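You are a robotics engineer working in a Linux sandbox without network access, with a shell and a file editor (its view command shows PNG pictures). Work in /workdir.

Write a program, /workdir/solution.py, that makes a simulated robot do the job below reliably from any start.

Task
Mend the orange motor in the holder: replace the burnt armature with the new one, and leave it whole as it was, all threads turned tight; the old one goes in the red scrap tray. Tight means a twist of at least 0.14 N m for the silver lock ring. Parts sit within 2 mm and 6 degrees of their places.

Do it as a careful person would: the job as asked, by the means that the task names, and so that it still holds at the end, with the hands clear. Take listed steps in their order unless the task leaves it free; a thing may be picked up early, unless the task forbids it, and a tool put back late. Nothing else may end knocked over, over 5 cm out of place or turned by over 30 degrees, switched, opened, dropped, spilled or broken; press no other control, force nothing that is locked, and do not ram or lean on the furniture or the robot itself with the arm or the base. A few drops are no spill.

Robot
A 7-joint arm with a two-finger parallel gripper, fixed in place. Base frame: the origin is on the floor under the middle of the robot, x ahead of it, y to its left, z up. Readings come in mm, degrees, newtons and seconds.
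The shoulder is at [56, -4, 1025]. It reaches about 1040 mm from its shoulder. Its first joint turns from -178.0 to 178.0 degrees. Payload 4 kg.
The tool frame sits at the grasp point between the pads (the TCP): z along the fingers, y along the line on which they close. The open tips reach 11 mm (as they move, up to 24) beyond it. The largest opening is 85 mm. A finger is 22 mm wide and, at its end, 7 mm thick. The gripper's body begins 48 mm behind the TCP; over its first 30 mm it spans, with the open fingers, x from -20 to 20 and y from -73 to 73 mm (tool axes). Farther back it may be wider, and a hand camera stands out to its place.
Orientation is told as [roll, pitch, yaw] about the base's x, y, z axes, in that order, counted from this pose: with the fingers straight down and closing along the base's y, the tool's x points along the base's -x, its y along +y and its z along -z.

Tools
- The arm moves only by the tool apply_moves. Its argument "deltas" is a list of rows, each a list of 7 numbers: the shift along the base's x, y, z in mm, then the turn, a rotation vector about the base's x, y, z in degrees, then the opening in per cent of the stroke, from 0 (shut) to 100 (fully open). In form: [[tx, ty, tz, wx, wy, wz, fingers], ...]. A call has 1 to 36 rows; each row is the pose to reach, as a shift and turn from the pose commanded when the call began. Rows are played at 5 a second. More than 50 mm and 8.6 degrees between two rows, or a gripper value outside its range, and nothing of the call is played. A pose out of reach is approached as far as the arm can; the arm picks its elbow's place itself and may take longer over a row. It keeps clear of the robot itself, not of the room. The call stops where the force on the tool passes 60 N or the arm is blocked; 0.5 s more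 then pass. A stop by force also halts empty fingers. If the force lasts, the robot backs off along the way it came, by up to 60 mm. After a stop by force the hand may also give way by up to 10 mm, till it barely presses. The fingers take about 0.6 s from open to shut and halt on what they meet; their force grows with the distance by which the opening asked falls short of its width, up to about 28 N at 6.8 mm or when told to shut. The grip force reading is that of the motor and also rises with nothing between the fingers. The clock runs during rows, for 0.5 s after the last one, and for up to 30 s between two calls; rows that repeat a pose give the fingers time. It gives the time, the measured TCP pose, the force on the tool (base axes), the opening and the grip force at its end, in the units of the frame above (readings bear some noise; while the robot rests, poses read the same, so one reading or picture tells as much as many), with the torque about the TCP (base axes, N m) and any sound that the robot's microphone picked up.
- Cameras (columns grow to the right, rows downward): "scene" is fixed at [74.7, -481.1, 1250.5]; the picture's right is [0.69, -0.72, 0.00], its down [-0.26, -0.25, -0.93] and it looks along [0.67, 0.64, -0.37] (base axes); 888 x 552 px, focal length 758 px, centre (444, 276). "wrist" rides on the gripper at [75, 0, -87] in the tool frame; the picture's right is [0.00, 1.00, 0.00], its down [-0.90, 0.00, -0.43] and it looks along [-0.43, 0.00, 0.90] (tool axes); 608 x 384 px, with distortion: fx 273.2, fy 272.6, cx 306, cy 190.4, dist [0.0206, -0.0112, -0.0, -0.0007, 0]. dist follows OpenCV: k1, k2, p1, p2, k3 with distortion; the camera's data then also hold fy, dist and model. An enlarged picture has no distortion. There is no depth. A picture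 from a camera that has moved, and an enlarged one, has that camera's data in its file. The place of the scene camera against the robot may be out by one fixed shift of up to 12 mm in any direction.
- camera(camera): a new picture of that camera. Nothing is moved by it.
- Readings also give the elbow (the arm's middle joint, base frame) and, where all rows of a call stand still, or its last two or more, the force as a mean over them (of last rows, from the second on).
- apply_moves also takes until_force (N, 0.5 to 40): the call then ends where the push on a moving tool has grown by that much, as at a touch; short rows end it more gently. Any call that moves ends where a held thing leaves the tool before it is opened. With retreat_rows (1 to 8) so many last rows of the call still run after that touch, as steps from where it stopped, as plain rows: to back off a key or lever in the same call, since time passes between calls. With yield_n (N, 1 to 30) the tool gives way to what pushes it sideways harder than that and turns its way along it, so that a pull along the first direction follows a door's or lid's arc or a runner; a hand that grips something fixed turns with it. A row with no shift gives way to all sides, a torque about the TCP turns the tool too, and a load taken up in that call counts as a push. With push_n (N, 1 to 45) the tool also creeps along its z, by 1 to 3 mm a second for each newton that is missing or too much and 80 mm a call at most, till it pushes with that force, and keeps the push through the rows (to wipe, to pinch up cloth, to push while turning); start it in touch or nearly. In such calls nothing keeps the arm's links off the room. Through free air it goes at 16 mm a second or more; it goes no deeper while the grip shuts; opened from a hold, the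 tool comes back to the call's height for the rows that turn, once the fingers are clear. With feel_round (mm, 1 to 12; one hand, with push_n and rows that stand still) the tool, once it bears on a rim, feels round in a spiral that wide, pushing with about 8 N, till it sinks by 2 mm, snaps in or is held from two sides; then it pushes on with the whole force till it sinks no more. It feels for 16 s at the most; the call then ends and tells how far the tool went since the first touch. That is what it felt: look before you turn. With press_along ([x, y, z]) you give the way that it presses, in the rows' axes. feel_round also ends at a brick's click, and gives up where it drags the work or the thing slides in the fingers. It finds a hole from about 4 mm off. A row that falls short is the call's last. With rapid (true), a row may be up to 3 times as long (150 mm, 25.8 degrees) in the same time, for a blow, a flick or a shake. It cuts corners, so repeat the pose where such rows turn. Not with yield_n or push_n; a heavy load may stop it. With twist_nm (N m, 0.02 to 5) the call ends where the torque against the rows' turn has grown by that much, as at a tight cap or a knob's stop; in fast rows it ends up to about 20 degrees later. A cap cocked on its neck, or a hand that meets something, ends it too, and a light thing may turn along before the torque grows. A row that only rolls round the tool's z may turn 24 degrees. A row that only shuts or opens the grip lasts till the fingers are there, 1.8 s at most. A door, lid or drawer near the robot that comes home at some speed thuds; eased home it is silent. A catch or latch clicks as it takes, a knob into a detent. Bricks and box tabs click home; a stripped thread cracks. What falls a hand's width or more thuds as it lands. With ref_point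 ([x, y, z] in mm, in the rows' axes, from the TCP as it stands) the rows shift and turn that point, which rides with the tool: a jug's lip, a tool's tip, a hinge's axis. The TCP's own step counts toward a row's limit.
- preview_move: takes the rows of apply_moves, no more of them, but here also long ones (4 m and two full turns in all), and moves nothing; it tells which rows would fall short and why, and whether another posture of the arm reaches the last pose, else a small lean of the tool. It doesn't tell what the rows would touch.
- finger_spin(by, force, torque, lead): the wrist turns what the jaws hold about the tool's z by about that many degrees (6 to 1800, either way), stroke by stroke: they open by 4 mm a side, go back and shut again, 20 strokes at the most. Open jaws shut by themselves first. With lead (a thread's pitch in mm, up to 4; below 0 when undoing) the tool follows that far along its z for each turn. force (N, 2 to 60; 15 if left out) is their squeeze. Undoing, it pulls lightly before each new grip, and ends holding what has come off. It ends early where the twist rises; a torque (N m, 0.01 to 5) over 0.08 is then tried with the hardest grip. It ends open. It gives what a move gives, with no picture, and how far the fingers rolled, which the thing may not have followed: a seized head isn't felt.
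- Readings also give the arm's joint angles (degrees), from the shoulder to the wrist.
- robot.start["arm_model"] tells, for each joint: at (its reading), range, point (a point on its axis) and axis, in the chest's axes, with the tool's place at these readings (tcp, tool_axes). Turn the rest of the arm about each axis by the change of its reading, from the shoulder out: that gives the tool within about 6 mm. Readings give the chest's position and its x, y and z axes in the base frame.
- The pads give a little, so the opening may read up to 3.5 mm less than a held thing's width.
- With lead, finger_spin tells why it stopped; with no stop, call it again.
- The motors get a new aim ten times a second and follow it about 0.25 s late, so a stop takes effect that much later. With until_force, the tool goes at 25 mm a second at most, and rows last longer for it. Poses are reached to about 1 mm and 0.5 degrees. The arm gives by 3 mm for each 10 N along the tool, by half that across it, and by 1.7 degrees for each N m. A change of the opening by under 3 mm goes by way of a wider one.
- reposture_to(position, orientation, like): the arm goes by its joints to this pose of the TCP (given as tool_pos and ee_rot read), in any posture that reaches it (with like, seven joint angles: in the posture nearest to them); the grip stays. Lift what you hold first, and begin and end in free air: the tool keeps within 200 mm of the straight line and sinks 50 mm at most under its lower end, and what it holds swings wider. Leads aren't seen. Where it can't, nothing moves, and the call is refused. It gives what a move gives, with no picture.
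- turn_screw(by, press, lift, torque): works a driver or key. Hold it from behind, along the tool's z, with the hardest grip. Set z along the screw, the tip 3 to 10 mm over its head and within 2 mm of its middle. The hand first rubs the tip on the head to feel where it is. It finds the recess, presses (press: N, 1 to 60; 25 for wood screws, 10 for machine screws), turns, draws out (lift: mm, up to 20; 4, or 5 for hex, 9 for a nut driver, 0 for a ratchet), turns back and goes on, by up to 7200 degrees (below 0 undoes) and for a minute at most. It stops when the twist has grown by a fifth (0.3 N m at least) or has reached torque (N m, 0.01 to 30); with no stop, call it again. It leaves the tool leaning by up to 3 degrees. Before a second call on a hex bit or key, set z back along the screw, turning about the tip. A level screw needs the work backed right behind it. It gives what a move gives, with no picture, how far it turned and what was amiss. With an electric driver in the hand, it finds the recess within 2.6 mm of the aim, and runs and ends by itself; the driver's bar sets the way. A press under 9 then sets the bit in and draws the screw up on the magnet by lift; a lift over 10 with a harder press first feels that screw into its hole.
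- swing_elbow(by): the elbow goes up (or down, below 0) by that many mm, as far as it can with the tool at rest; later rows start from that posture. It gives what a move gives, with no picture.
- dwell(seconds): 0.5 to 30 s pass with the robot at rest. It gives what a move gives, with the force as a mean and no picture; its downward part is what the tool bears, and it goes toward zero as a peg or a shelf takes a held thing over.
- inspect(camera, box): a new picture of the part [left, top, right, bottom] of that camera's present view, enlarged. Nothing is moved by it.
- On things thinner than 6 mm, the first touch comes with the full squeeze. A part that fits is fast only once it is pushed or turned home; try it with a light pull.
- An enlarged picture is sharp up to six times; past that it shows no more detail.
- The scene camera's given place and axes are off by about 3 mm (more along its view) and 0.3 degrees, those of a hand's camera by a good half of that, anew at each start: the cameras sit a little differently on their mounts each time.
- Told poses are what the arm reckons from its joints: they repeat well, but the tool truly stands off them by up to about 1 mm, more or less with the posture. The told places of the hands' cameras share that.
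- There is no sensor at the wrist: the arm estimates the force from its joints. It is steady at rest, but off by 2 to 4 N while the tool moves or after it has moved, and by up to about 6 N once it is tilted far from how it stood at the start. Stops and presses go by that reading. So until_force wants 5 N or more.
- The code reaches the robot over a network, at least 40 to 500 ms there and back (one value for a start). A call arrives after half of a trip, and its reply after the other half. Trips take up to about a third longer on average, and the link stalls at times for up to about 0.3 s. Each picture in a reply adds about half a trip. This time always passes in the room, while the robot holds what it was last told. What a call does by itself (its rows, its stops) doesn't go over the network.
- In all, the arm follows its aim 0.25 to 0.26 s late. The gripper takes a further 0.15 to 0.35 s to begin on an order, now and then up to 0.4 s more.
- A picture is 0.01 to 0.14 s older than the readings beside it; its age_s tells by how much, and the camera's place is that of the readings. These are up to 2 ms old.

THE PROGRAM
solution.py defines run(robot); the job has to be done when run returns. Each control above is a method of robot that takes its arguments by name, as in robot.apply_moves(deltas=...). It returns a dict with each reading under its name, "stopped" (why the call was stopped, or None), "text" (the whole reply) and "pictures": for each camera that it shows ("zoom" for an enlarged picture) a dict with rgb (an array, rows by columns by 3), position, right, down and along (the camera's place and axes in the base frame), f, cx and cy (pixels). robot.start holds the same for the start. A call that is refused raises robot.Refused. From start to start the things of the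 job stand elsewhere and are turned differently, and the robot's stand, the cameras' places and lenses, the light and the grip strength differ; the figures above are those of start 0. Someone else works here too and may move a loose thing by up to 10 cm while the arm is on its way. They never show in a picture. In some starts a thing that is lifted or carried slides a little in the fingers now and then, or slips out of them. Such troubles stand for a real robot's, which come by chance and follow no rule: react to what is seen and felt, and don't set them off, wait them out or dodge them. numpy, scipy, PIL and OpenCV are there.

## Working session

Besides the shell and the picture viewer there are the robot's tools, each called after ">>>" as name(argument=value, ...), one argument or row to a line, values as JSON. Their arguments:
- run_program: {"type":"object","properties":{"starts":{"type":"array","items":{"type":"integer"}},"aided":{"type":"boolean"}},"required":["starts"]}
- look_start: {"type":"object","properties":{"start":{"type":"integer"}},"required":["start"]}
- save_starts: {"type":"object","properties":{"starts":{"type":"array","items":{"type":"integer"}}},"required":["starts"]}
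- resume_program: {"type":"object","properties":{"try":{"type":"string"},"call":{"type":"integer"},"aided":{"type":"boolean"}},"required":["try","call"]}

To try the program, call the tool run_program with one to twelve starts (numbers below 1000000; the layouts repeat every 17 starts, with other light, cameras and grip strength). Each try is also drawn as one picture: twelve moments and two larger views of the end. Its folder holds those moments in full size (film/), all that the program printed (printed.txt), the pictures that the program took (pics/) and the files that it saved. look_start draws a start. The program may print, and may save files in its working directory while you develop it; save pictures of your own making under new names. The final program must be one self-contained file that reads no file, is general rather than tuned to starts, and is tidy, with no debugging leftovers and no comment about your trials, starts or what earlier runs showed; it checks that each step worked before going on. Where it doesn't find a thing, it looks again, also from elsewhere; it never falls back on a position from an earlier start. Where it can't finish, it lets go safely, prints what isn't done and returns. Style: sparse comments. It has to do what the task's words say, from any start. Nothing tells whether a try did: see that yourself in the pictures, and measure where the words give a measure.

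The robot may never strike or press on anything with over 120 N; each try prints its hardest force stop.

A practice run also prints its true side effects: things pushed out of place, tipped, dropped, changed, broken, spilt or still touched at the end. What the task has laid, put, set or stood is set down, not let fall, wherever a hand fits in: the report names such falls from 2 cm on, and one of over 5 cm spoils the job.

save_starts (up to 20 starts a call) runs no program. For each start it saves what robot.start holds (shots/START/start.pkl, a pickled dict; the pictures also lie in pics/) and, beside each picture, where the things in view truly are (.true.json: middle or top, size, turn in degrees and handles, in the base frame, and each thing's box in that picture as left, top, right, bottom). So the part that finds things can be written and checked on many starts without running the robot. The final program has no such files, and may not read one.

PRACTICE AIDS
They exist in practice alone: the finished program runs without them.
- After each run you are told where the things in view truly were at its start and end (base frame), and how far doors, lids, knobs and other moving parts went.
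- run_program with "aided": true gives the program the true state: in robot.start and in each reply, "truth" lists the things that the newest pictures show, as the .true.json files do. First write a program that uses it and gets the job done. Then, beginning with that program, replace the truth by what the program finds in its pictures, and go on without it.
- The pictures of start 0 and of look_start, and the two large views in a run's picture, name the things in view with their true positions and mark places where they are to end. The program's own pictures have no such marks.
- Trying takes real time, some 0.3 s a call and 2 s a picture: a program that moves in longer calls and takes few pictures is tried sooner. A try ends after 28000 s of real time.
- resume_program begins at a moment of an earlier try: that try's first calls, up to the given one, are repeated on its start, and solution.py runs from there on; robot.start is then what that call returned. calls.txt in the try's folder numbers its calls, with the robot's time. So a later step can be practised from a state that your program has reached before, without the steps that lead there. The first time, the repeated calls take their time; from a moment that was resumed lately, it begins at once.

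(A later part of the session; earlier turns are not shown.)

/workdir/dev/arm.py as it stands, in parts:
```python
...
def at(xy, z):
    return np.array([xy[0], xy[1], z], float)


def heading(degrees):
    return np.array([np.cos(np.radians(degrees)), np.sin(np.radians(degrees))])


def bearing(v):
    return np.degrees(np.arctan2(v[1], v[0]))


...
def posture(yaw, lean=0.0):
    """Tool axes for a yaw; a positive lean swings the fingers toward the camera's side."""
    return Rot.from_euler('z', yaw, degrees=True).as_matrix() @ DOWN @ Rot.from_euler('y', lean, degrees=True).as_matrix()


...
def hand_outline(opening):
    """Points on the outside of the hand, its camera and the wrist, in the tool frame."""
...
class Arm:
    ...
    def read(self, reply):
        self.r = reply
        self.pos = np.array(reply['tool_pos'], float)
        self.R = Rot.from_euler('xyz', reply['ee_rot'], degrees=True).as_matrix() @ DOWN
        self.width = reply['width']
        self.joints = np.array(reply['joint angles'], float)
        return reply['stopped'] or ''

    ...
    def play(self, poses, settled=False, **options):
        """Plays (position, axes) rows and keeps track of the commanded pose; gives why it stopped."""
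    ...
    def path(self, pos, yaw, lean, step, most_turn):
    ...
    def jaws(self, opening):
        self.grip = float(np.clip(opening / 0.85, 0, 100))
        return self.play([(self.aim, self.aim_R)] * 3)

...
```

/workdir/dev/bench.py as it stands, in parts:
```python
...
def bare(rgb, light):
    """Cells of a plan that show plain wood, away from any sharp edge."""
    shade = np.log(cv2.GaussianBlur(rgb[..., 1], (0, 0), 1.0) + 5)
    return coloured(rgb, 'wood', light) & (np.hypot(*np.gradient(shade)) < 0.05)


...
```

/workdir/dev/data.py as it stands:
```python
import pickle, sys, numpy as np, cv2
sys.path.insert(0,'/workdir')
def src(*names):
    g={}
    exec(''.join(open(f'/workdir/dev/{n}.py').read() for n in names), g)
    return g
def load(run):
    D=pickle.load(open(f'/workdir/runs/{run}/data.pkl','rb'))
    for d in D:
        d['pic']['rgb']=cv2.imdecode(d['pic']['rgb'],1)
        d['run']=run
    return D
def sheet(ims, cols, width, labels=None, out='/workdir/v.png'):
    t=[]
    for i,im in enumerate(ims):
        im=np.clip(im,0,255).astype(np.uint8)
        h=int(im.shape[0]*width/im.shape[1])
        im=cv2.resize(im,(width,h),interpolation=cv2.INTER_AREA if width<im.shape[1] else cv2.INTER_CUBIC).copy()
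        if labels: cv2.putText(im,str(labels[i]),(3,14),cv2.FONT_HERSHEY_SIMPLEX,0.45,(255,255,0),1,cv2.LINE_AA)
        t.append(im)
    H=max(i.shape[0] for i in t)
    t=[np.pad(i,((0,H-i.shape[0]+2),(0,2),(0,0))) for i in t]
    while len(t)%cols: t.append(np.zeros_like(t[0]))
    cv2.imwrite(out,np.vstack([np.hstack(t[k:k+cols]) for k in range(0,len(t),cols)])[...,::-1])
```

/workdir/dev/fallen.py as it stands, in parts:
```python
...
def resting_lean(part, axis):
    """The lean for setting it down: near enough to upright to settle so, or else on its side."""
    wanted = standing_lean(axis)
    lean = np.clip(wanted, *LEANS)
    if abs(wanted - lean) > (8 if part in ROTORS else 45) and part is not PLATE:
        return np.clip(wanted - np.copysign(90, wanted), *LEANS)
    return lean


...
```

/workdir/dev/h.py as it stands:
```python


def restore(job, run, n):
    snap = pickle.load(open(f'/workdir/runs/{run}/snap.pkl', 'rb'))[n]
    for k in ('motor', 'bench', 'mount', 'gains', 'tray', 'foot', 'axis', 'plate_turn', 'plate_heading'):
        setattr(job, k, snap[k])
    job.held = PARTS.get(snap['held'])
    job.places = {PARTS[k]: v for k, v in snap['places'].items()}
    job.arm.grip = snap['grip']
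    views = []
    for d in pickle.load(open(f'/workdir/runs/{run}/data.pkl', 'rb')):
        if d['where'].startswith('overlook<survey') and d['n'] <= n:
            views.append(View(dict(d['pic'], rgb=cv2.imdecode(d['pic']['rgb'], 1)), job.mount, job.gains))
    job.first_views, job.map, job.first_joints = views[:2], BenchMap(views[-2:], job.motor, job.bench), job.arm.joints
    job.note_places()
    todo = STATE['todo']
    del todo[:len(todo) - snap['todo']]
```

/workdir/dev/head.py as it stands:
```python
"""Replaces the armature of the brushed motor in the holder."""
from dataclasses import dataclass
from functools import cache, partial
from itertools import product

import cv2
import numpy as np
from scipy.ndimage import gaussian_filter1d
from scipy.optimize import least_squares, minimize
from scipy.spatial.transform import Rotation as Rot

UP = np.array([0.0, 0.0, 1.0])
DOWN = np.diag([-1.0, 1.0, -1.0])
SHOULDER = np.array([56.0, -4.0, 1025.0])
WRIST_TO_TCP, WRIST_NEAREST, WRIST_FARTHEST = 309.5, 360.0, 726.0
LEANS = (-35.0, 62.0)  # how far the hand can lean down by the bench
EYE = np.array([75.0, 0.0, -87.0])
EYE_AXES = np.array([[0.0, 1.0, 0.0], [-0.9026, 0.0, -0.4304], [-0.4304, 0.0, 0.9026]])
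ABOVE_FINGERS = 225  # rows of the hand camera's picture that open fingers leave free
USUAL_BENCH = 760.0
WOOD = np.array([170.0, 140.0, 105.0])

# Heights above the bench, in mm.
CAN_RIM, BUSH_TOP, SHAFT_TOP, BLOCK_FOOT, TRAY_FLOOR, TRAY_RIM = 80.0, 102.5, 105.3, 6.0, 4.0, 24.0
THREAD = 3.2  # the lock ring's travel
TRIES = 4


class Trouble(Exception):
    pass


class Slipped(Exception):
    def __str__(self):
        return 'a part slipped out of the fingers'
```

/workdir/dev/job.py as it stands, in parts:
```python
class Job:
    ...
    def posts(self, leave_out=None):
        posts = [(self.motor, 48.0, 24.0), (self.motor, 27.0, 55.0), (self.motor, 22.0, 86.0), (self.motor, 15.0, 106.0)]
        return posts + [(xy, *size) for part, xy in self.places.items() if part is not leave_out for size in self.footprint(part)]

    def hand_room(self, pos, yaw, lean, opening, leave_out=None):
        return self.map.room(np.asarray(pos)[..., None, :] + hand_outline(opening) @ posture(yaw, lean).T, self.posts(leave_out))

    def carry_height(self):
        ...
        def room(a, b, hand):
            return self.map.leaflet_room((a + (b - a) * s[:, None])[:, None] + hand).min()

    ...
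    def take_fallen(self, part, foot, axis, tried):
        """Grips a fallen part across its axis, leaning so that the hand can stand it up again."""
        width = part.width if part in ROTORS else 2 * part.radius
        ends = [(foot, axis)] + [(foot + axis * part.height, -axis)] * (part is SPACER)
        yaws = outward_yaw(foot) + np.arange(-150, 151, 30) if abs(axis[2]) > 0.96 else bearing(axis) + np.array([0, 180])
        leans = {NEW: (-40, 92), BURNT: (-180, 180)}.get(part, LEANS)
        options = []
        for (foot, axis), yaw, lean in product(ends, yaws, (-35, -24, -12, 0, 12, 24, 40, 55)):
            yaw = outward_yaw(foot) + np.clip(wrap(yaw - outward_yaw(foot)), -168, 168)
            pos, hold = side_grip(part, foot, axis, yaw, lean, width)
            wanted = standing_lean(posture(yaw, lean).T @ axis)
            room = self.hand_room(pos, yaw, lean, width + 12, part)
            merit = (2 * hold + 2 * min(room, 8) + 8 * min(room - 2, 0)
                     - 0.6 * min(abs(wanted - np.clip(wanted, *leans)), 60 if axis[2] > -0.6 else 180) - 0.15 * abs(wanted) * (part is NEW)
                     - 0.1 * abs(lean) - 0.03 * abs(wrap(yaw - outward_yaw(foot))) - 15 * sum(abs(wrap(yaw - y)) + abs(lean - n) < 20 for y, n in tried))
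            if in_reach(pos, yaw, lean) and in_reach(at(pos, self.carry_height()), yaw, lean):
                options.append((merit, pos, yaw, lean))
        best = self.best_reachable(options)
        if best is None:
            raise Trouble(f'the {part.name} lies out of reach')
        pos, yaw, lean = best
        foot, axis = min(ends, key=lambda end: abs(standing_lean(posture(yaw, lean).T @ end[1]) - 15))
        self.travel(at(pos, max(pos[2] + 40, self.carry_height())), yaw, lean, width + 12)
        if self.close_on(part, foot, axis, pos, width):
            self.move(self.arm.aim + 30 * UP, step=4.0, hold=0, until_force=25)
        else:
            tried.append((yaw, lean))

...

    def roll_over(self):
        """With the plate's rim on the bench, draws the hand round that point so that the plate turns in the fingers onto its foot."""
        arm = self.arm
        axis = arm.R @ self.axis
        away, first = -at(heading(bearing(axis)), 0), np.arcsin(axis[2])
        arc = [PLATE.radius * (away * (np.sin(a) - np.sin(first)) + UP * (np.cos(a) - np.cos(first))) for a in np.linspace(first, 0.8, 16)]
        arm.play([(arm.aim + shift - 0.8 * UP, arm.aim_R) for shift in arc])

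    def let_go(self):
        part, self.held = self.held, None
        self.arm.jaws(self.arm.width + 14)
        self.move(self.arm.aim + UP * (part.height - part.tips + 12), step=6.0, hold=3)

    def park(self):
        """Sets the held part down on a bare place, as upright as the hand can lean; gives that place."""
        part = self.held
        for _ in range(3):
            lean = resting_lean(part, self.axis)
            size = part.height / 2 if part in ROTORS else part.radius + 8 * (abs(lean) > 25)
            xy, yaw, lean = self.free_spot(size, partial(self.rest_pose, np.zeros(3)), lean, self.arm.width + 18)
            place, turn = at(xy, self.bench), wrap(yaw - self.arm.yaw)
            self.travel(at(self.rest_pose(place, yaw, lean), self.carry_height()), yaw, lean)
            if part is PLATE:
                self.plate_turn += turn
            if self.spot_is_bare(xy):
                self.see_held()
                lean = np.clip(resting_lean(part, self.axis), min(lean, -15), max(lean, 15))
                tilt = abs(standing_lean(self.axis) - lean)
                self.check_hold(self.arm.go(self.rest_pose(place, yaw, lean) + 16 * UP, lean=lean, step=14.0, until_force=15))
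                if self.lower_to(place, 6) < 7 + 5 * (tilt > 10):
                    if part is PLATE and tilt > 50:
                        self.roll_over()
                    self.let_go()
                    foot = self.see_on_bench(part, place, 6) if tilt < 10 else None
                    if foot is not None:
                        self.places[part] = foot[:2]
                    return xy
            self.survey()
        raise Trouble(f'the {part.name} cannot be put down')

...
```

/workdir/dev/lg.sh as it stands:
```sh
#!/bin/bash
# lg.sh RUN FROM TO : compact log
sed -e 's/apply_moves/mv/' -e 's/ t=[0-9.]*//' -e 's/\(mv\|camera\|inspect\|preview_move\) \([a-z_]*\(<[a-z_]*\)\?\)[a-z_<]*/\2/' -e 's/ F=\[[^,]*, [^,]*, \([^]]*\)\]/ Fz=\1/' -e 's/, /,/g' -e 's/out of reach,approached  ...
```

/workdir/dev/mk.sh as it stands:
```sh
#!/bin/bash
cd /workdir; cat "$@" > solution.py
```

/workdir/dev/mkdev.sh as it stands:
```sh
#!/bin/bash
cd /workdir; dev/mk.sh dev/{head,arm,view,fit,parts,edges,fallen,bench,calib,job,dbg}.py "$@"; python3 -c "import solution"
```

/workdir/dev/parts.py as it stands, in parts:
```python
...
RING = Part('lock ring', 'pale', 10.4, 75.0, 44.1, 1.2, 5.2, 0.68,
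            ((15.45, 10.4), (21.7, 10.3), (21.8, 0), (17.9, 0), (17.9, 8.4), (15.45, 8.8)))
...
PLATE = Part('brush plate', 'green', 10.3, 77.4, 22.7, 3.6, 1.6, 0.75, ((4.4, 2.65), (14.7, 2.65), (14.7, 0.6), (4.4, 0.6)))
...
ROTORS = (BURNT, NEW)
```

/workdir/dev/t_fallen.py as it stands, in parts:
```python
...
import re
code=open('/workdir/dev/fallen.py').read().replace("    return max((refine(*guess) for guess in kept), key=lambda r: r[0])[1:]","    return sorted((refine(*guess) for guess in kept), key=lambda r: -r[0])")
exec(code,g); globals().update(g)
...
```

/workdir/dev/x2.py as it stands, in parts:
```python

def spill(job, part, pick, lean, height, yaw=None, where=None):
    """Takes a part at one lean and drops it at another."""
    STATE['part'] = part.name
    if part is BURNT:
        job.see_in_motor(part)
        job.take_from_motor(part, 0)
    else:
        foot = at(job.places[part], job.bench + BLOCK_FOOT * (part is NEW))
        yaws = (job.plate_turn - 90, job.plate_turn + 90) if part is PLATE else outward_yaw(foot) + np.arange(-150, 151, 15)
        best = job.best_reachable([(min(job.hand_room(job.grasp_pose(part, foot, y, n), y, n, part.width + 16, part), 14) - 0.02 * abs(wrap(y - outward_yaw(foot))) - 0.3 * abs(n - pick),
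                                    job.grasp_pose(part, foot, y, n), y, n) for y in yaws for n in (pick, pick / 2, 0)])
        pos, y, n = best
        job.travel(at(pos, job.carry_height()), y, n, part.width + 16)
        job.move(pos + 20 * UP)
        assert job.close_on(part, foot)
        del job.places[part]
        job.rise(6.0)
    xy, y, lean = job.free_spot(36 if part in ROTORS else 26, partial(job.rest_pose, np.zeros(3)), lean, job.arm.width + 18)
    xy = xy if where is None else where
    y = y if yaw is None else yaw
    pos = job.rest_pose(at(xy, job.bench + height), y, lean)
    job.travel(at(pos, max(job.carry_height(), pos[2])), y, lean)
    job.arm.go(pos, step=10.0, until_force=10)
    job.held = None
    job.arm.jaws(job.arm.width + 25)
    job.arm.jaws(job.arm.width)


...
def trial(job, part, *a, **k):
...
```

```bash
cd /workdir; cat > dev/lg2.sh <<'EOF'
#!/bin/bash
# key lines only
/workdir/dev/lg.sh $1 ${2:-0} ${3:-9999} 400 | grep -v "would fall short" | sed -e 's/ q=\[[^]]*\]//' -e 's/ Fz=[-0-9.]*//' | grep -E "=====|MOVED|!!|identify|fit_held|lower_to \[|take_fallen<|free_spot|FAILED|Trouble|clues|DONE|bare.*False|fit_outline|see_in_motor \[" | sed -e 's/rot=\[[^,]*,/rot=[/' | cut -c1-${4:-170}
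EOF
chmod +x dev/lg2.sh; dev/lg2.sh 022_start120
```

```text
0 start  [None] pos=[451.8,-107.9,1051.9] rot=[24.8,-179.2] w=85.1 MOVED new armature [646.0,-83.0,802.0] yaw -56.0 tilt 0 MOVED brush plate [690.0,-175.0,765.0] yaw -89.
   > free_spot [] [[509.69,-55.27],225.96,62.0]
9 travel [lock ring] pos=[495.5,-69.9,919.3] rot=[62.0,-134.6] w=43.9 HELD lock ring [0.3,-0.7,22.6] tilt 89 MOVED leaflet [586.0,352.0,893.0] yaw -90.0 tilt 0
11  [lock ring] pos=[496.1,-68.9,800.3] rot=[62.0,-134.0] w=69.3 MOVED lock ring [491.0,-73.0,765.0] yaw 126.0 tilt 180
===== dropped lock ring [491.0,-73.0,765.0] tilt 180 places None
   > clues ['lock ring'] [[492.19,-72.27],[492.69,-72.27],[753.19,-263.77],[753.19,-263.27],[533.19,332.23],[604.19,332.73],[750.19,-89.77],[750.19,-91.77],[587.69,15.73]
   > identify ['lock ring'] [[491.28,-73.4,770.94],[-0.03,0.01,-1.0]]
30 take_fallen<recover [lock ring] pos=[486.8,-78.4,812.7] rot=[0.1,50.6] w=43.9 HELD lock ring [-6.9,0.2,17.7] tilt 180
   > free_spot [] [[569.69,-95.27],210.96,62.0]
   > fit_held lock ring shift [-0.29,-0.07,-0.38] pitch 0.45 match 0.68
38 lower_to<park [lock ring] pos=[560.1,-101.0,795.8] rot=[62.0,-148.7] w=43.9 !! stopped in row 14: TOUCH HELD lock ring [-6.5,-1.0,17.2] tilt 119
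   > lower_to [] -0.02
39 let_go<park [lock ring] pos=[560.1,-101.0,795.8] rot=[62.0,-148.6] w=58.1 MOVED lock ring [582.0,-88.0,765.0] yaw -76.0 tilt 180
   > identify ['lock ring'] [[581.9,-88.55,771.04],[-0.04,-0.04,-1.0]]
52 take_fallen<recover [lock ring] pos=[581.9,-89.2,814.8] rot=[-24.2,140.8] w=43.9 HELD lock ring [8.1,-0.2,18.1] tilt 180
   > free_spot [] [[559.69,-105.27],270.96,55.8]
   > fit_held lock ring shift [0.26,-0.52,0.55] pitch 0.9 match 0.75
60 lower_to<park [lock ring] pos=[560.5,-125.2,786.5] rot=[55.8,-89.0] w=43.9 !! stopped in row 14: TOUCH HELD lock ring [7.6,-0.2,19.2] tilt 100
   > lower_to [] 0.26
61 let_go<park [lock ring] pos=[560.5,-125.3,786.6] rot=[55.8,-89.0] w=58.4 MOVED lock ring [560.0,-109.0,782.0] yaw 1.0 tilt 90
   > identify ['lock ring'] [[559.66,-104.06,781.54],[0.01,-1.0,-0.02]]
77 take_fallen<recover [lock ring] pos=[560.4,-127.8,820.2] rot=[39.9,-89.3] w=43.6 HELD lock ring [9.2,-0.2,18.4] tilt 90
   > free_spot [] [[659.69,84.73],75.96,-35.0]
   > fit_held lock ring shift [-0.38,0.43,-0.89] pitch 3.32 match 0.71
   > lower_to [] -4.41
90 let_go<park [lock ring] pos=[658.8,81.5,787.6] rot=[-35.2,75.9] w=58.4 MOVED lock ring [660.0,83.0,765.0] yaw -140.0 tilt 180
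   > identify ['lock ring'] [[659.08,83.11,771.28],[-0.02,-0.0,-1.0]]
109 take_fallen<recover [lock ring] pos=[657.2,77.2,815.3] rot=[40.1,-111.8] w=43.9 HELD lock ring [-7.7,-0.9,20.0] tilt 180
   > free_spot [] [[509.69,94.73],60.96,-35.0]
   > fit_held lock ring shift [0.32,0.1,-0.55] pitch 0.58 match 0.91
123 lower_to<park [lock ring] pos=[501.9,79.9,793.4] rot=[-34.7,60.7] w=43.9 !! stopped in row 15: TOUCH HELD lock ring [-8.3,0.8,19.6] tilt 108
   > lower_to [] 0.0
124 let_go<park [lock ring] pos=[502.1,80.3,793.4] rot=[-34.8,60.7] w=58.4 MOVED lock ring [517.0,117.0,765.0] yaw 37.0 tilt 180
   > identify ['lock ring'] [[516.29,116.98,770.69],[0.01,-0.04,-1.0]]
141 take_fallen<recover [lock ring] pos=[515.2,111.3,815.1] rot=[40.2,-105.3] w=43.9 HELD lock ring [-7.8,0.2,18.4] tilt 180
   > free_spot [] [[509.69,94.73],60.96,-35.0]
   > fit_held lock ring shift [0.72,0.21,-0.96] pitch -0.34 match 0.91
155 lower_to<park [lock ring] pos=[502.3,80.3,792.9] rot=[-35.0,61.0] w=43.9 !! stopped in row 14: TOUCH HELD lock ring [-8.6,0.9,18.1] tilt 105
   > lower_to [] 0.18
156 let_go<park [lock ring] pos=[502.3,80.3,792.8] rot=[-35.0,61.0] w=58.4 MOVED lock ring [520.0,117.0,765.0] yaw -152.0 tilt 180
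   > identify ['lock ring'] [[519.74,116.57,771.39],[0.01,-0.01,-1.0]]
173 take_fallen<recover [lock ring] pos=[518.1,110.7,815.4] rot=[39.8,-105.4] w=43.9 HELD lock ring [-8.0,0.1,19.9] tilt 180
   > free_spot [] [[509.69,94.73],60.96,-35.0]
   > fit_held lock ring shift [0.82,0.28,-0.25] pitch -1.55 match 0.94
187 lower_to<park [lock ring] pos=[501.9,79.9,793.7] rot=[-35.1,60.9] w=43.9 !! stopped in row 14: TOUCH HELD lock ring [-8.0,0.8,19.9] tilt 106
   > lower_to [] 0.19
188 let_go<park [lock ring] pos=[501.9,79.9,793.7] rot=[-35.1,60.9] w=58.4 MOVED lock ring [518.0,112.0,765.0] yaw 18.0 tilt 180
   > identify ['lock ring'] [[517.36,112.35,771.03],[0.01,-0.05,-1.0]]
205 take_fallen<recover [lock ring] pos=[515.9,106.3,814.0] rot=[40.0,-105.8] w=43.9 HELD lock ring [-7.8,-0.5,18.3] tilt 180
   > free_spot [] [[509.69,94.73],60.96,-35.0]
   > fit_held lock ring shift [-0.04,0.32,-0.69] pitch 2.74 match 1.03
219 lower_to<park [lock ring] pos=[502.3,80.4,794.2] rot=[-35.2,60.9] w=43.9 !! stopped in row 14: TOUCH HELD lock ring [-9.4,0.2,21.6] tilt 105
   > lower_to [] 1.34
220 let_go<park [lock ring] pos=[503.0,81.1,794.1] rot=[-35.2,61.0] w=58.1 MOVED lock ring [522.0,114.0,765.0] yaw -175.0 tilt 180
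   > identify ['lock ring'] [[521.47,113.43,771.97],[0.03,-0.03,-1.0]]
237 take_fallen<recover [lock ring] pos=[519.9,108.1,815.1] rot=[40.2,-105.8] w=43.9 HELD lock ring [-8.4,-0.6,19.2] tilt 180
   > free_spot [] [[509.69,94.73],60.96,-35.0]
   > fit_held lock ring shift [-0.22,0.25,-0.21] pitch 2.19 match 0.95
251 lower_to<park [lock ring] pos=[502.3,79.6,793.8] rot=[-35.1,60.7] w=43.9 !! stopped in row 14: TOUCH HELD lock ring [-9.0,0.4,19.5] tilt 106
   > lower_to [] 1.18
252 let_go<park [lock ring] pos=[502.3,79.6,793.8] rot=[-35.1,60.7] w=58.1 MOVED lock ring [519.0,112.0,765.0] yaw -7.0 tilt 180
===== TROUBLE the lock ring cannot be stood up again
===== recovered lock ring [519.0,112.0,765.0] tilt 180 places None
   > free_spot [] [[569.69,-85.27],270.96,55.8]
271  [brush plate] pos=[569.6,-103.5,793.3] rot=[55.6,-88.8] w=47.9 MOVED brush plate [569.0,-69.0,765.0] yaw 1.0 tilt 0
===== dropped brush plate [569.0,-69.0,765.0] tilt 0 places None
   > clues ['brush plate'] [[567.69,-69.27],[567.69,-67.77],[753.69,-267.77],[750.69,-91.77],[520.19,111.73],[520.19,114.73],[751.69,-254.77],[749.19,-100.77],[748.19,-65
   > identify ['brush plate'] [[568.34,-69.33,757.94],[0.05,-0.09,1.0]]
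   > fit_outline ['brush plate'] [[568.34,-69.78,760.07],0.76]
===== recovered brush plate [569.0,-69.0,765.0] tilt 0 places [568.34,-69.33]
DONE
```

```bash
cd /workdir; python3 - <<'EOF'
p='dev/head.py'; s=open(p).read()
s=s.replace("LEANS = (-35.0, 62.0)","LEANS = (-50.0, 62.0)")
open(p,'w').write(s)
p='dev/job.py'; s=open(p).read()
s=s.replace('''        return self.map.room(np.asarray(pos)[..., None, :] + hand_outline(opening) @ posture(yaw, lean).T, self.posts(leave_out))
''','''        hand = hand_outline(opening)
        points = np.asarray(pos)[..., None, :] + hand @ posture(yaw, lean).T
        body = points[..., hand[:, 2] < -40, 2].min(-1) - self.bench
        return np.minimum(self.map.room(points, self.posts(leave_out)), 2 * body - 8)
''')
s=s.replace("(-35, -24, -12, 0, 12, 24, 40, 55)","(-47, -36, -24, -12, 0, 12, 24, 40, 55)")
s=s.replace('''                    if part is PLATE and tilt > 50:
                        self.roll_over()''','''                    if part in (PLATE, RING) and 50 < tilt < 112:
                        self.roll_over()''')
old=s[s.index("    def roll_over("):s.index("    def let_go(")]
new='''    def roll_over(self):
        """With a flat part's rim on the bench, draws the hand round that point so that the part turns in the fingers toward its foot."""
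        arm, radius = self.arm, self.held.radius
        axis = arm.R @ self.axis
        away, first = -at(heading(bearing(axis)), 0), np.arcsin(axis[2])
        arm.jaws(arm.width - 1.5)
        arc = [radius * (away * (np.sin(a) - np.sin(first)) + UP * (np.cos(a) - np.cos(first))) for a in np.linspace(first, 0.7, 16)]
        arm.play([(arm.aim + shift - 1.5 * UP, arm.aim_R) for shift in arc])

'''
s=s.replace(old,new)
s=s.replace("if abs(wanted - lean) > (8 if part in ROTORS else 45) and part is not PLATE:","XX")
open(p,'w').write(s)
p='dev/fallen.py'; s=open(p).read()
s=s.replace("if abs(wanted - lean) > (8 if part in ROTORS else 45) and part is not PLATE:","if abs(wanted - lean) > (8 if part in ROTORS else 45) and part not in (PLATE, RING):")
open(p,'w').write(s)
EOF
cat > dev/x3.py <<'EOF'


def dev_main(job, todo):
    restore(job, '018_start120', 104)
    trial(job, RING, -30, 62, 8)
    trial(job, PLATE, -45, 62, 3)
EOF
sed -i 's/for _ in range(2 \* TRIES):\n            foot, axis/XX/' dev/job.py; dev/mkdev.sh dev/h.py dev/x2.py dev/x3.py
```

```text
(no output)
```

>>> resume_program(
  try="018_start120",
  call=104,
  aided=true,
)

```text
start 120: the program ran to its end; ended at 574 s after 90 calls; force stops 0; side effects: none; picture: runs/023_start120/film.png
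truly, at the start (base frame, mm): new armature middle [646.0, -83.0, 802.0], turned -56.0 degrees; blue end bell middle [580.0, 5.0, 851.0], turned -90.0 degrees; silver lock ring middle [580.0, 5.0, 840.0], turned -90.0 degrees; red scrap tray top [560.0, -230.0, 764.0], turned -93.0 degrees; red scrap tray middle [560.0, -230.0, 772.0], turned -93.0 degrees; beech block middle [646.0, -83.0, 770.0], turned -48.0 degrees; insulating tape middle [745.0, -90.0, 769.0], turned 90.0 degrees
truly, at the end (base frame, mm): new armature middle [646.0, -83.0, 802.0], turned -56.0 degrees; green brush plate middle [716.0, -152.0, 765.0], turned 95.0 degrees; cream shaft spacer middle [481.0, -15.0, 764.0], turned -134.0 degrees; blue end bell middle [681.0, 25.0, 771.0], turned -90.0 degrees; silver lock ring middle [520.0, -75.0, 765.0], turned -19.0 degrees; burnt armature middle [580.0, 5.0, 829.0], turned -90.0 degrees; red scrap tray top [560.0, -230.0, 764.0], turned -93.0 degrees; beech block middle [646.0, -83.0, 770.0], turned -48.0 degrees; red scrap tray middle [560.0, -230.0, 772.0], turned -93.0 degrees; insulating tape middle [745.0, -90.0, 769.0], turned 90.0 degrees
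truly, parts that move: flat parts box lid turns from 0 (shut) to 170 (open) degrees: -0 at the start, -0 to -0 on the way, -0 at the end
```

```bash
cd /workdir; dev/lg2.sh 023_start120
```

```text
0 start  [None] pos=[451.8,-107.9,1051.9] rot=[24.8,-179.2] w=85.1 MOVED new armature [646.0,-83.0,802.0] yaw -56.0 tilt 0 MOVED brush plate [690.0,-175.0,765.0] yaw -89.
   > free_spot [] [[509.69,-55.27],225.96,62.0]
9 travel [lock ring] pos=[495.9,-69.6,918.9] rot=[62.2,-134.2] w=43.9 HELD lock ring [0.7,-0.1,22.6] tilt 92 MOVED leaflet [586.0,352.0,893.0] yaw -90.0 tilt 0
11  [lock ring] pos=[495.9,-68.9,800.1] rot=[62.2,-134.2] w=69.3 MOVED lock ring [509.0,-55.0,782.0] yaw 135.0 tilt 90
===== dropped lock ring [509.0,-55.0,782.0] tilt 90 places None
   > clues ['lock ring'] [[753.19,-263.27],[510.69,-50.77],[509.69,-57.77],[750.19,-89.77],[750.69,-91.77],[587.69,16.23],[481.19,-16.27],[620.69,36.23],[481.19,-15.27],[
   > identify ['lock ring'] None
   > identify ['lock ring'] [[512.1,-51.17,781.79],[-0.7,-0.71,0.0]]
34 take_fallen<recover [lock ring] pos=[495.3,-68.4,820.6] rot=[39.8,-134.8] w=43.9 HELD lock ring [8.7,-0.4,18.4] tilt 90
   > free_spot [] [[519.69,-75.27],60.96,-43.74]
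   > fit_held lock ring shift [-0.04,0.63,-0.66] pitch 1.16 match 0.81
42 lower_to<park [lock ring] pos=[517.3,-81.7,784.6] rot=[-43.7,60.9] w=43.9 !! stopped in row 15: TOUCH HELD lock ring [9.0,0.4,18.5] tilt 0
   > lower_to [] -2.9
   > fit_outline ['lock ring'] [[519.32,-76.92,760.07],0.54]
===== recovered lock ring [520.0,-75.0,765.0] tilt 0 places [519.32,-76.92]
   > free_spot [] [[699.69,-155.27],180.96,55.8]
73  [brush plate] pos=[677.9,-155.2,792.4] rot=[55.8,-178.9] w=47.9 MOVED brush plate [716.0,-152.0,765.0] yaw 95.0 tilt 0
===== dropped brush plate [716.0,-152.0,765.0] tilt 0 places None
   > clues ['brush plate'] [[713.69,-149.77],[712.69,-150.77],[752.69,-263.77],[752.69,-263.77],[750.19,-89.27],[750.19,-91.77],[532.69,331.73],[604.19,332.23]]
   > identify ['brush plate'] [[715.79,-152.26,758.59],[-0.05,-0.03,1.0]]
   > fit_outline ['brush plate'] [[715.87,-151.96,760.07],0.76]
===== recovered brush plate [716.0,-152.0,765.0] tilt 0 places [715.79,-152.26]
DONE
```

```bash
cd /workdir; python3 - <<'EOF'
p='dev/x2.py'; s=open(p).read()
s=s.replace("def spill(job, part, pick, lean, height, yaw=None, where=None):","def spill(job, part, pick, lean, height, yaw=None, where=None, extra=0):")
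s=s.replace("    xy = xy if where is None else where\n","    xy = xy if where is None else where\n    lean += extra\n")
open(p,'w').write(s)
EOF
cat > dev/x3.py <<'EOF'


def dev_main(job, todo):
    restore(job, '018_start120', 104)
    trial(job, PLATE, -36, 62, 25, extra=22)
    trial(job, RING, -36, 62, 20, extra=20)
EOF
dev/mkdev.sh dev/h.py dev/x2.py dev/x3.py
```

```text
(no output)
```

>>> resume_program(
  try="018_start120",
  call=104,
  aided=true,
)

```text
start 120: the program ran to its end; ended at 585 s after 91 calls; force stops 0; side effects: none; picture: runs/024_start120/film.png
truly, at the start (base frame, mm): new armature middle [646.0, -83.0, 802.0], turned -56.0 degrees; blue end bell middle [580.0, 5.0, 851.0], turned -90.0 degrees; silver lock ring middle [580.0, 5.0, 840.0], turned -90.0 degrees; red scrap tray top [560.0, -230.0, 764.0], turned -93.0 degrees; red scrap tray middle [560.0, -230.0, 772.0], turned -93.0 degrees; beech block middle [646.0, -83.0, 770.0], turned -48.0 degrees; insulating tape middle [745.0, -90.0, 769.0], turned 90.0 degrees
truly, at the end (base frame, mm): new armature middle [646.0, -83.0, 802.0], turned -56.0 degrees; green brush plate middle [648.0, 179.0, 768.0], turned 18.0 degrees; cream shaft spacer middle [481.0, -15.0, 764.0], turned -134.0 degrees; blue end bell middle [681.0, 25.0, 771.0], turned -90.0 degrees; silver lock ring middle [541.0, -95.0, 765.0], turned 30.0 degrees; burnt armature middle [580.0, 5.0, 829.0], turned -90.0 degrees; red scrap tray top [560.0, -230.0, 764.0], turned -93.0 degrees; pliers middle [754.0, -303.0, 768.0], turned 95.0 degrees; insulating tape middle [745.0, -90.0, 769.0], turned 90.0 degrees; deep-dish wheel middle [886.0, -283.0, 765.0], turned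 100.0 degrees; deep-dish wheel middle [905.0, -223.0, 765.0], turned -11.0 degrees; silver hex driver middle [874.0, -126.0, 763.0], turned 90.0 degrees; brown screw carton lid middle [875.0, -348.0, 773.0], turned 93.0 degrees; beech block middle [646.0, -83.0, 770.0], turned -48.0 degrees; deep-dish wheel middle [917.0, -258.0, 765.0], turned -48.0 degrees; brown screw carton middle [875.0, -348.0, 768.0], turned 93.0 degrees
truly, parts that move: flat parts box lid turns from 0 (shut) to 170 (open) degrees: -0 at the start, -0 to -0 on the way, -0 at the end
FAILED .py", line 889, in move
    self.check_hold(stopped)
    ~~~~~~~~~~~~~~~^^^^^^^^^
  File "solution.py", line 896, in check_hold
    raise Slipped
<run_path>.Slipped: a part slipped out of the fingers
```

```bash
cd /workdir; dev/lg2.sh 024_start120
```

```text
0 start  [None] pos=[451.8,-107.9,1051.9] rot=[24.8,-179.2] w=85.1 MOVED new armature [646.0,-83.0,802.0] yaw -56.0 tilt 0 MOVED brush plate [690.0,-175.0,765.0] yaw -89.
   > free_spot [] [[669.69,104.73],285.96,62.0]
11 travel [brush plate] pos=[674.9,83.7,907.8] rot=[84.3,-75.7] w=22.8 HELD brush plate [0.4,0.0,22.2] tilt 84 MOVED leaflet [586.0,352.0,893.0] yaw -90.0 tilt 0
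12  [brush plate] pos=[674.2,84.5,896.1] rot=[84.2,-75.5] w=22.8 !! OOR: row 2 (row 2: joint 4,6 at its end (1 is at the shoulder); short by 7.0 mm and 0.0 degrees) HELD 
13  [brush plate] pos=[674.3,84.4,896.5] rot=[84.2,-75.2] w=47.9 !! heard: thud MOVED brush plate [648.0,179.0,768.0] yaw 18.0 tilt 180
===== dropped brush plate [648.0,179.0,768.0] tilt 180 places None
   > clues ['brush plate'] [[650.19,182.73],[650.19,179.73],[752.19,-261.77],[752.19,-261.77],[749.69,-91.27],[749.69,-89.77]]
   > identify ['brush plate'] [[730.93,-263.09,787.94],[0.97,-0.12,-0.18]]
   > identify ['brush plate'] [[751.61,-255.39,774.98],[1.0,-0.0,0.0]]
   > identify ['brush plate'] [[752.06,-244.3,776.37],[1.0,0.03,-0.08]]
   > identify ['brush plate'] [[739.56,-229.73,778.5],[0.98,0.12,-0.16]]
   > identify ['brush plate'] [[739.51,-229.89,777.84],[0.99,0.1,-0.07]]
   > identify ['brush plate'] [[739.51,-230.18,779.62],[0.98,0.14,-0.14]]
88 take_fallen<recover [brush plate] pos=[742.0,-230.3,805.4] rot=[-12.1,8.5] w=0.0 !! stopped in row 4: the held thing left the tool; the commanded pose is now the measu
FAILED "solution.py",line 1538,in run
```

```bash
cd /workdir; grep -h "fit_fallen" runs/02[1-4]_start120/log.txt | cut -c1-120; dev/lg.sh 024_start120 14 40 150 | grep -v "would fall" | sed -e 's/ q=\[[^]]*\]//'; python3 - <<'EOF'
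import sys; sys.path.insert(0,'/workdir/dev')
from data import *
D=load('024_start120')
sel=[d for d in D if d['where'].startswith(('overlook<survey','examine'))][:9]
sheet([d['pic']['rgb'] for d in sel],3,500,[f"{d['n']} {d['where'][:20]}" for d in sel])
EOF
```

```text
   > fit_fallen ['end bell'] [[688.86, -5.49, 780.15], [0.01, -0.0, -1.0], 0.79]
   > fit_fallen ['end bell'] [[490.19, 48.85, 776.78], [0.54, 0.82, -0.17], 0.72]
   > fit_fallen ['end bell'] [[490.22, 48.63, 778.49], [0.54, 0.82, -0.18], 0.72]
   > fit_fallen ['end bell'] [[510.24, -42.96, 760.19], [0.01, 0.0, 1.0], 0.79]
   > fit_fallen ['spacer'] [[685.58, -208.48, 760.12], [0.02, 0.0, 1.0], 0.79]
   > fit_fallen ['lock ring'] [[491.28, -73.4, 770.94], [-0.03, 0.01, -1.0], 0.68]
   > fit_fallen ['lock ring'] [[581.9, -88.55, 771.04], [-0.04, -0.04, -1.0], 0.63]
   > fit_fallen ['lock ring'] [[559.66, -104.06, 781.54], [0.01, -1.0, -0.02], 0.52]
   > fit_fallen ['lock ring'] [[659.08, 83.11, 771.28], [-0.02, -0.0, -1.0], 0.68]
   > fit_fallen ['lock ring'] [[516.29, 116.98, 770.69], [0.01, -0.04, -1.0], 0.66]
   > fit_fallen ['lock ring'] [[519.74, 116.57, 771.39], [0.01, -0.01, -1.0], 0.66]
   > fit_fallen ['lock ring'] [[517.36, 112.35, 771.03], [0.01, -0.05, -1.0], 0.67]
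   > fit_fallen ['lock ring'] [[521.47, 113.43, 771.97], [0.03, -0.03, -1.0], 0.67]
   > fit_fallen ['brush plate'] [[568.34, -69.33, 757.94], [0.05, -0.09, 1.0], 0.78]
   > fit_fallen ['lock ring'] [[753.19, -259.53, 778.82], [-0.9, -0.43, 0.04], 0.34]
   > fit_fallen ['lock ring'] [[512.1, -51.17, 781.79], [-0.7, -0.71, 0.0], 0.64]
   > fit_fallen ['brush plate'] [[715.79, -152.26, 758.59], [-0.05, -0.03, 1.0], 0.79]
   > fit_fallen ['brush plate'] [[730.93, -263.09, 787.94], [0.97, -0.12, -0.18], 0.51]
   > fit_fallen ['brush plate'] [[751.61, -255.39, 774.98], [1.0, -0.0, 0.0], 0.54]
   > fit_fallen ['brush plate'] [[755.25, -244.2, 776.13], [-1.0, -0.03, 0.08], 0.47]
   > fit_fallen ['brush plate'] [[739.56, -229.73, 778.5], [0.98, 0.12, -0.16], 0.53]
   > fit_fallen ['brush plate'] [[742.68, -229.59, 777.62], [-0.99, -0.1, 0.07], 0.59]
   > fit_fallen ['brush plate'] [[742.65, -229.72, 779.18], [-0.98, -0.14, 0.14], 0.61]
14  [brush plate] pos=[674.3,84.4,896.6] rot=[-0.7,84.2,-75.2] Fz=1.9 w=47.9
15 rise<travel [brush plate] pos=[673.5,84.1,906.0] rot=[-0.9,84.2,-75.4] Fz=-0.2 w=47.9
16 travel<overlook [brush plate] pos=[450.5,-37.1,1052.5] rot=[0.1,24.6,-179.0] Fz=-1.1 w=85.1
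17 overlook [brush plate]
===== dropped brush plate [648.0,179.0,768.0] tilt 180 places None
18 travel<overlook [brush plate] pos=[449.2,22.1,1052.1] rot=[-0.1,25.0,-179.2] Fz=-0.1 w=85.1
19 overlook<survey [brush plate]
20 travel<overlook [brush plate] pos=[451.4,-107.6,1051.6] rot=[-0.1,25.0,-179.2] Fz=-1.8 w=85.1
21 overlook<survey [brush plate]
22 reposture_to survey<search<recover [brush plate] pos=[451.0,-107.6,1051.6] rot=[-0.1,25.1,-179.1] Fz=-0.9 w=85.1
   > clues ['brush plate'] [[650.19,182.73],[650.19,179.73],[752.19,-261.77],[752.19,-261.77],[749.69,-91.27],[749.69,-89.77]]
23 travel<hover_by [brush plate] pos=[715.1,-248.4,905.4] rot=[0.0,12.0,159.9] Fz=-1.6 w=39.9
24 examine<search [brush plate]
25 examine<search [brush plate] pos=[731.0,-205.7,905.4] rot=[0.0,12.0,159.9] Fz=-0.6 w=39.9
26 examine<search [brush plate]
   > fit_fallen ['brush plate'] [[730.93,-263.09,787.94],[0.97,-0.12,-0.18],0.51]
   > identify ['brush plate'] [[730.93,-263.09,787.94],[0.97,-0.12,-0.18]]
   > best_reachable [] [[734.16,-263.5,806.2],172.71,12]
28 travel<take_fallen [brush plate] pos=[733.9,-263.5,905.2] rot=[0.2,12.0,172.6] Fz=0.7 w=41.2
29 close_on<take_fallen [brush plate] pos=[734.3,-263.7,808.7] rot=[0.2,11.9,172.6] Fz=0.9 w=41.2
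30 close_on<take_fallen [brush plate] pos=[734.0,-263.0,806.3] rot=[0.2,12.0,172.6] Fz=-0.2 w=41.2
31 close_on<take_fallen [brush plate] pos=[734.0,-263.0,806.4] rot=[0.2,12.0,172.6] Fz=0.4 w=0.0
32 close_on<take_fallen [brush plate] pos=[734.0,-263.0,806.4] rot=[0.2,12.0,172.6] Fz=0.5 w=41.6
33 rise<travel [brush plate] pos=[734.3,-263.2,904.9] rot=[-0.1,11.8,172.5] Fz=-0.6 w=41.6
34 travel<hover_by [brush plate] pos=[693.9,-248.4,905.0] rot=[-0.1,11.8,159.0] Fz=-1.3 w=39.9
35 examine<recover [brush plate]
36 examine<recover [brush plate] pos=[709.5,-206.9,905.9] rot=[-0.1,11.8,159.0] Fz=-0.6 w=39.9
37 examine<recover [brush plate]
   > fit_fallen ['brush plate'] [[751.61,-255.39,774.98],[1.0,-0.0,0.0],0.54]
   > identify ['brush plate'] [[751.61,-255.39,774.98],[1.0,-0.0,0.0]]
   > best_reachable [] [[744.37,-255.39,787.28],180.0,55]
39 travel<take_fallen [brush plate] pos=[744.2,-255.8,905.4] rot=[-0.7,54.8,179.3] Fz=-1.9 w=41.9
40 close_on<take_fallen [brush plate] pos=[744.6,-254.9,808.0] rot=[-0.1,55.1,179.8] Fz=-1.6 w=41.9
```

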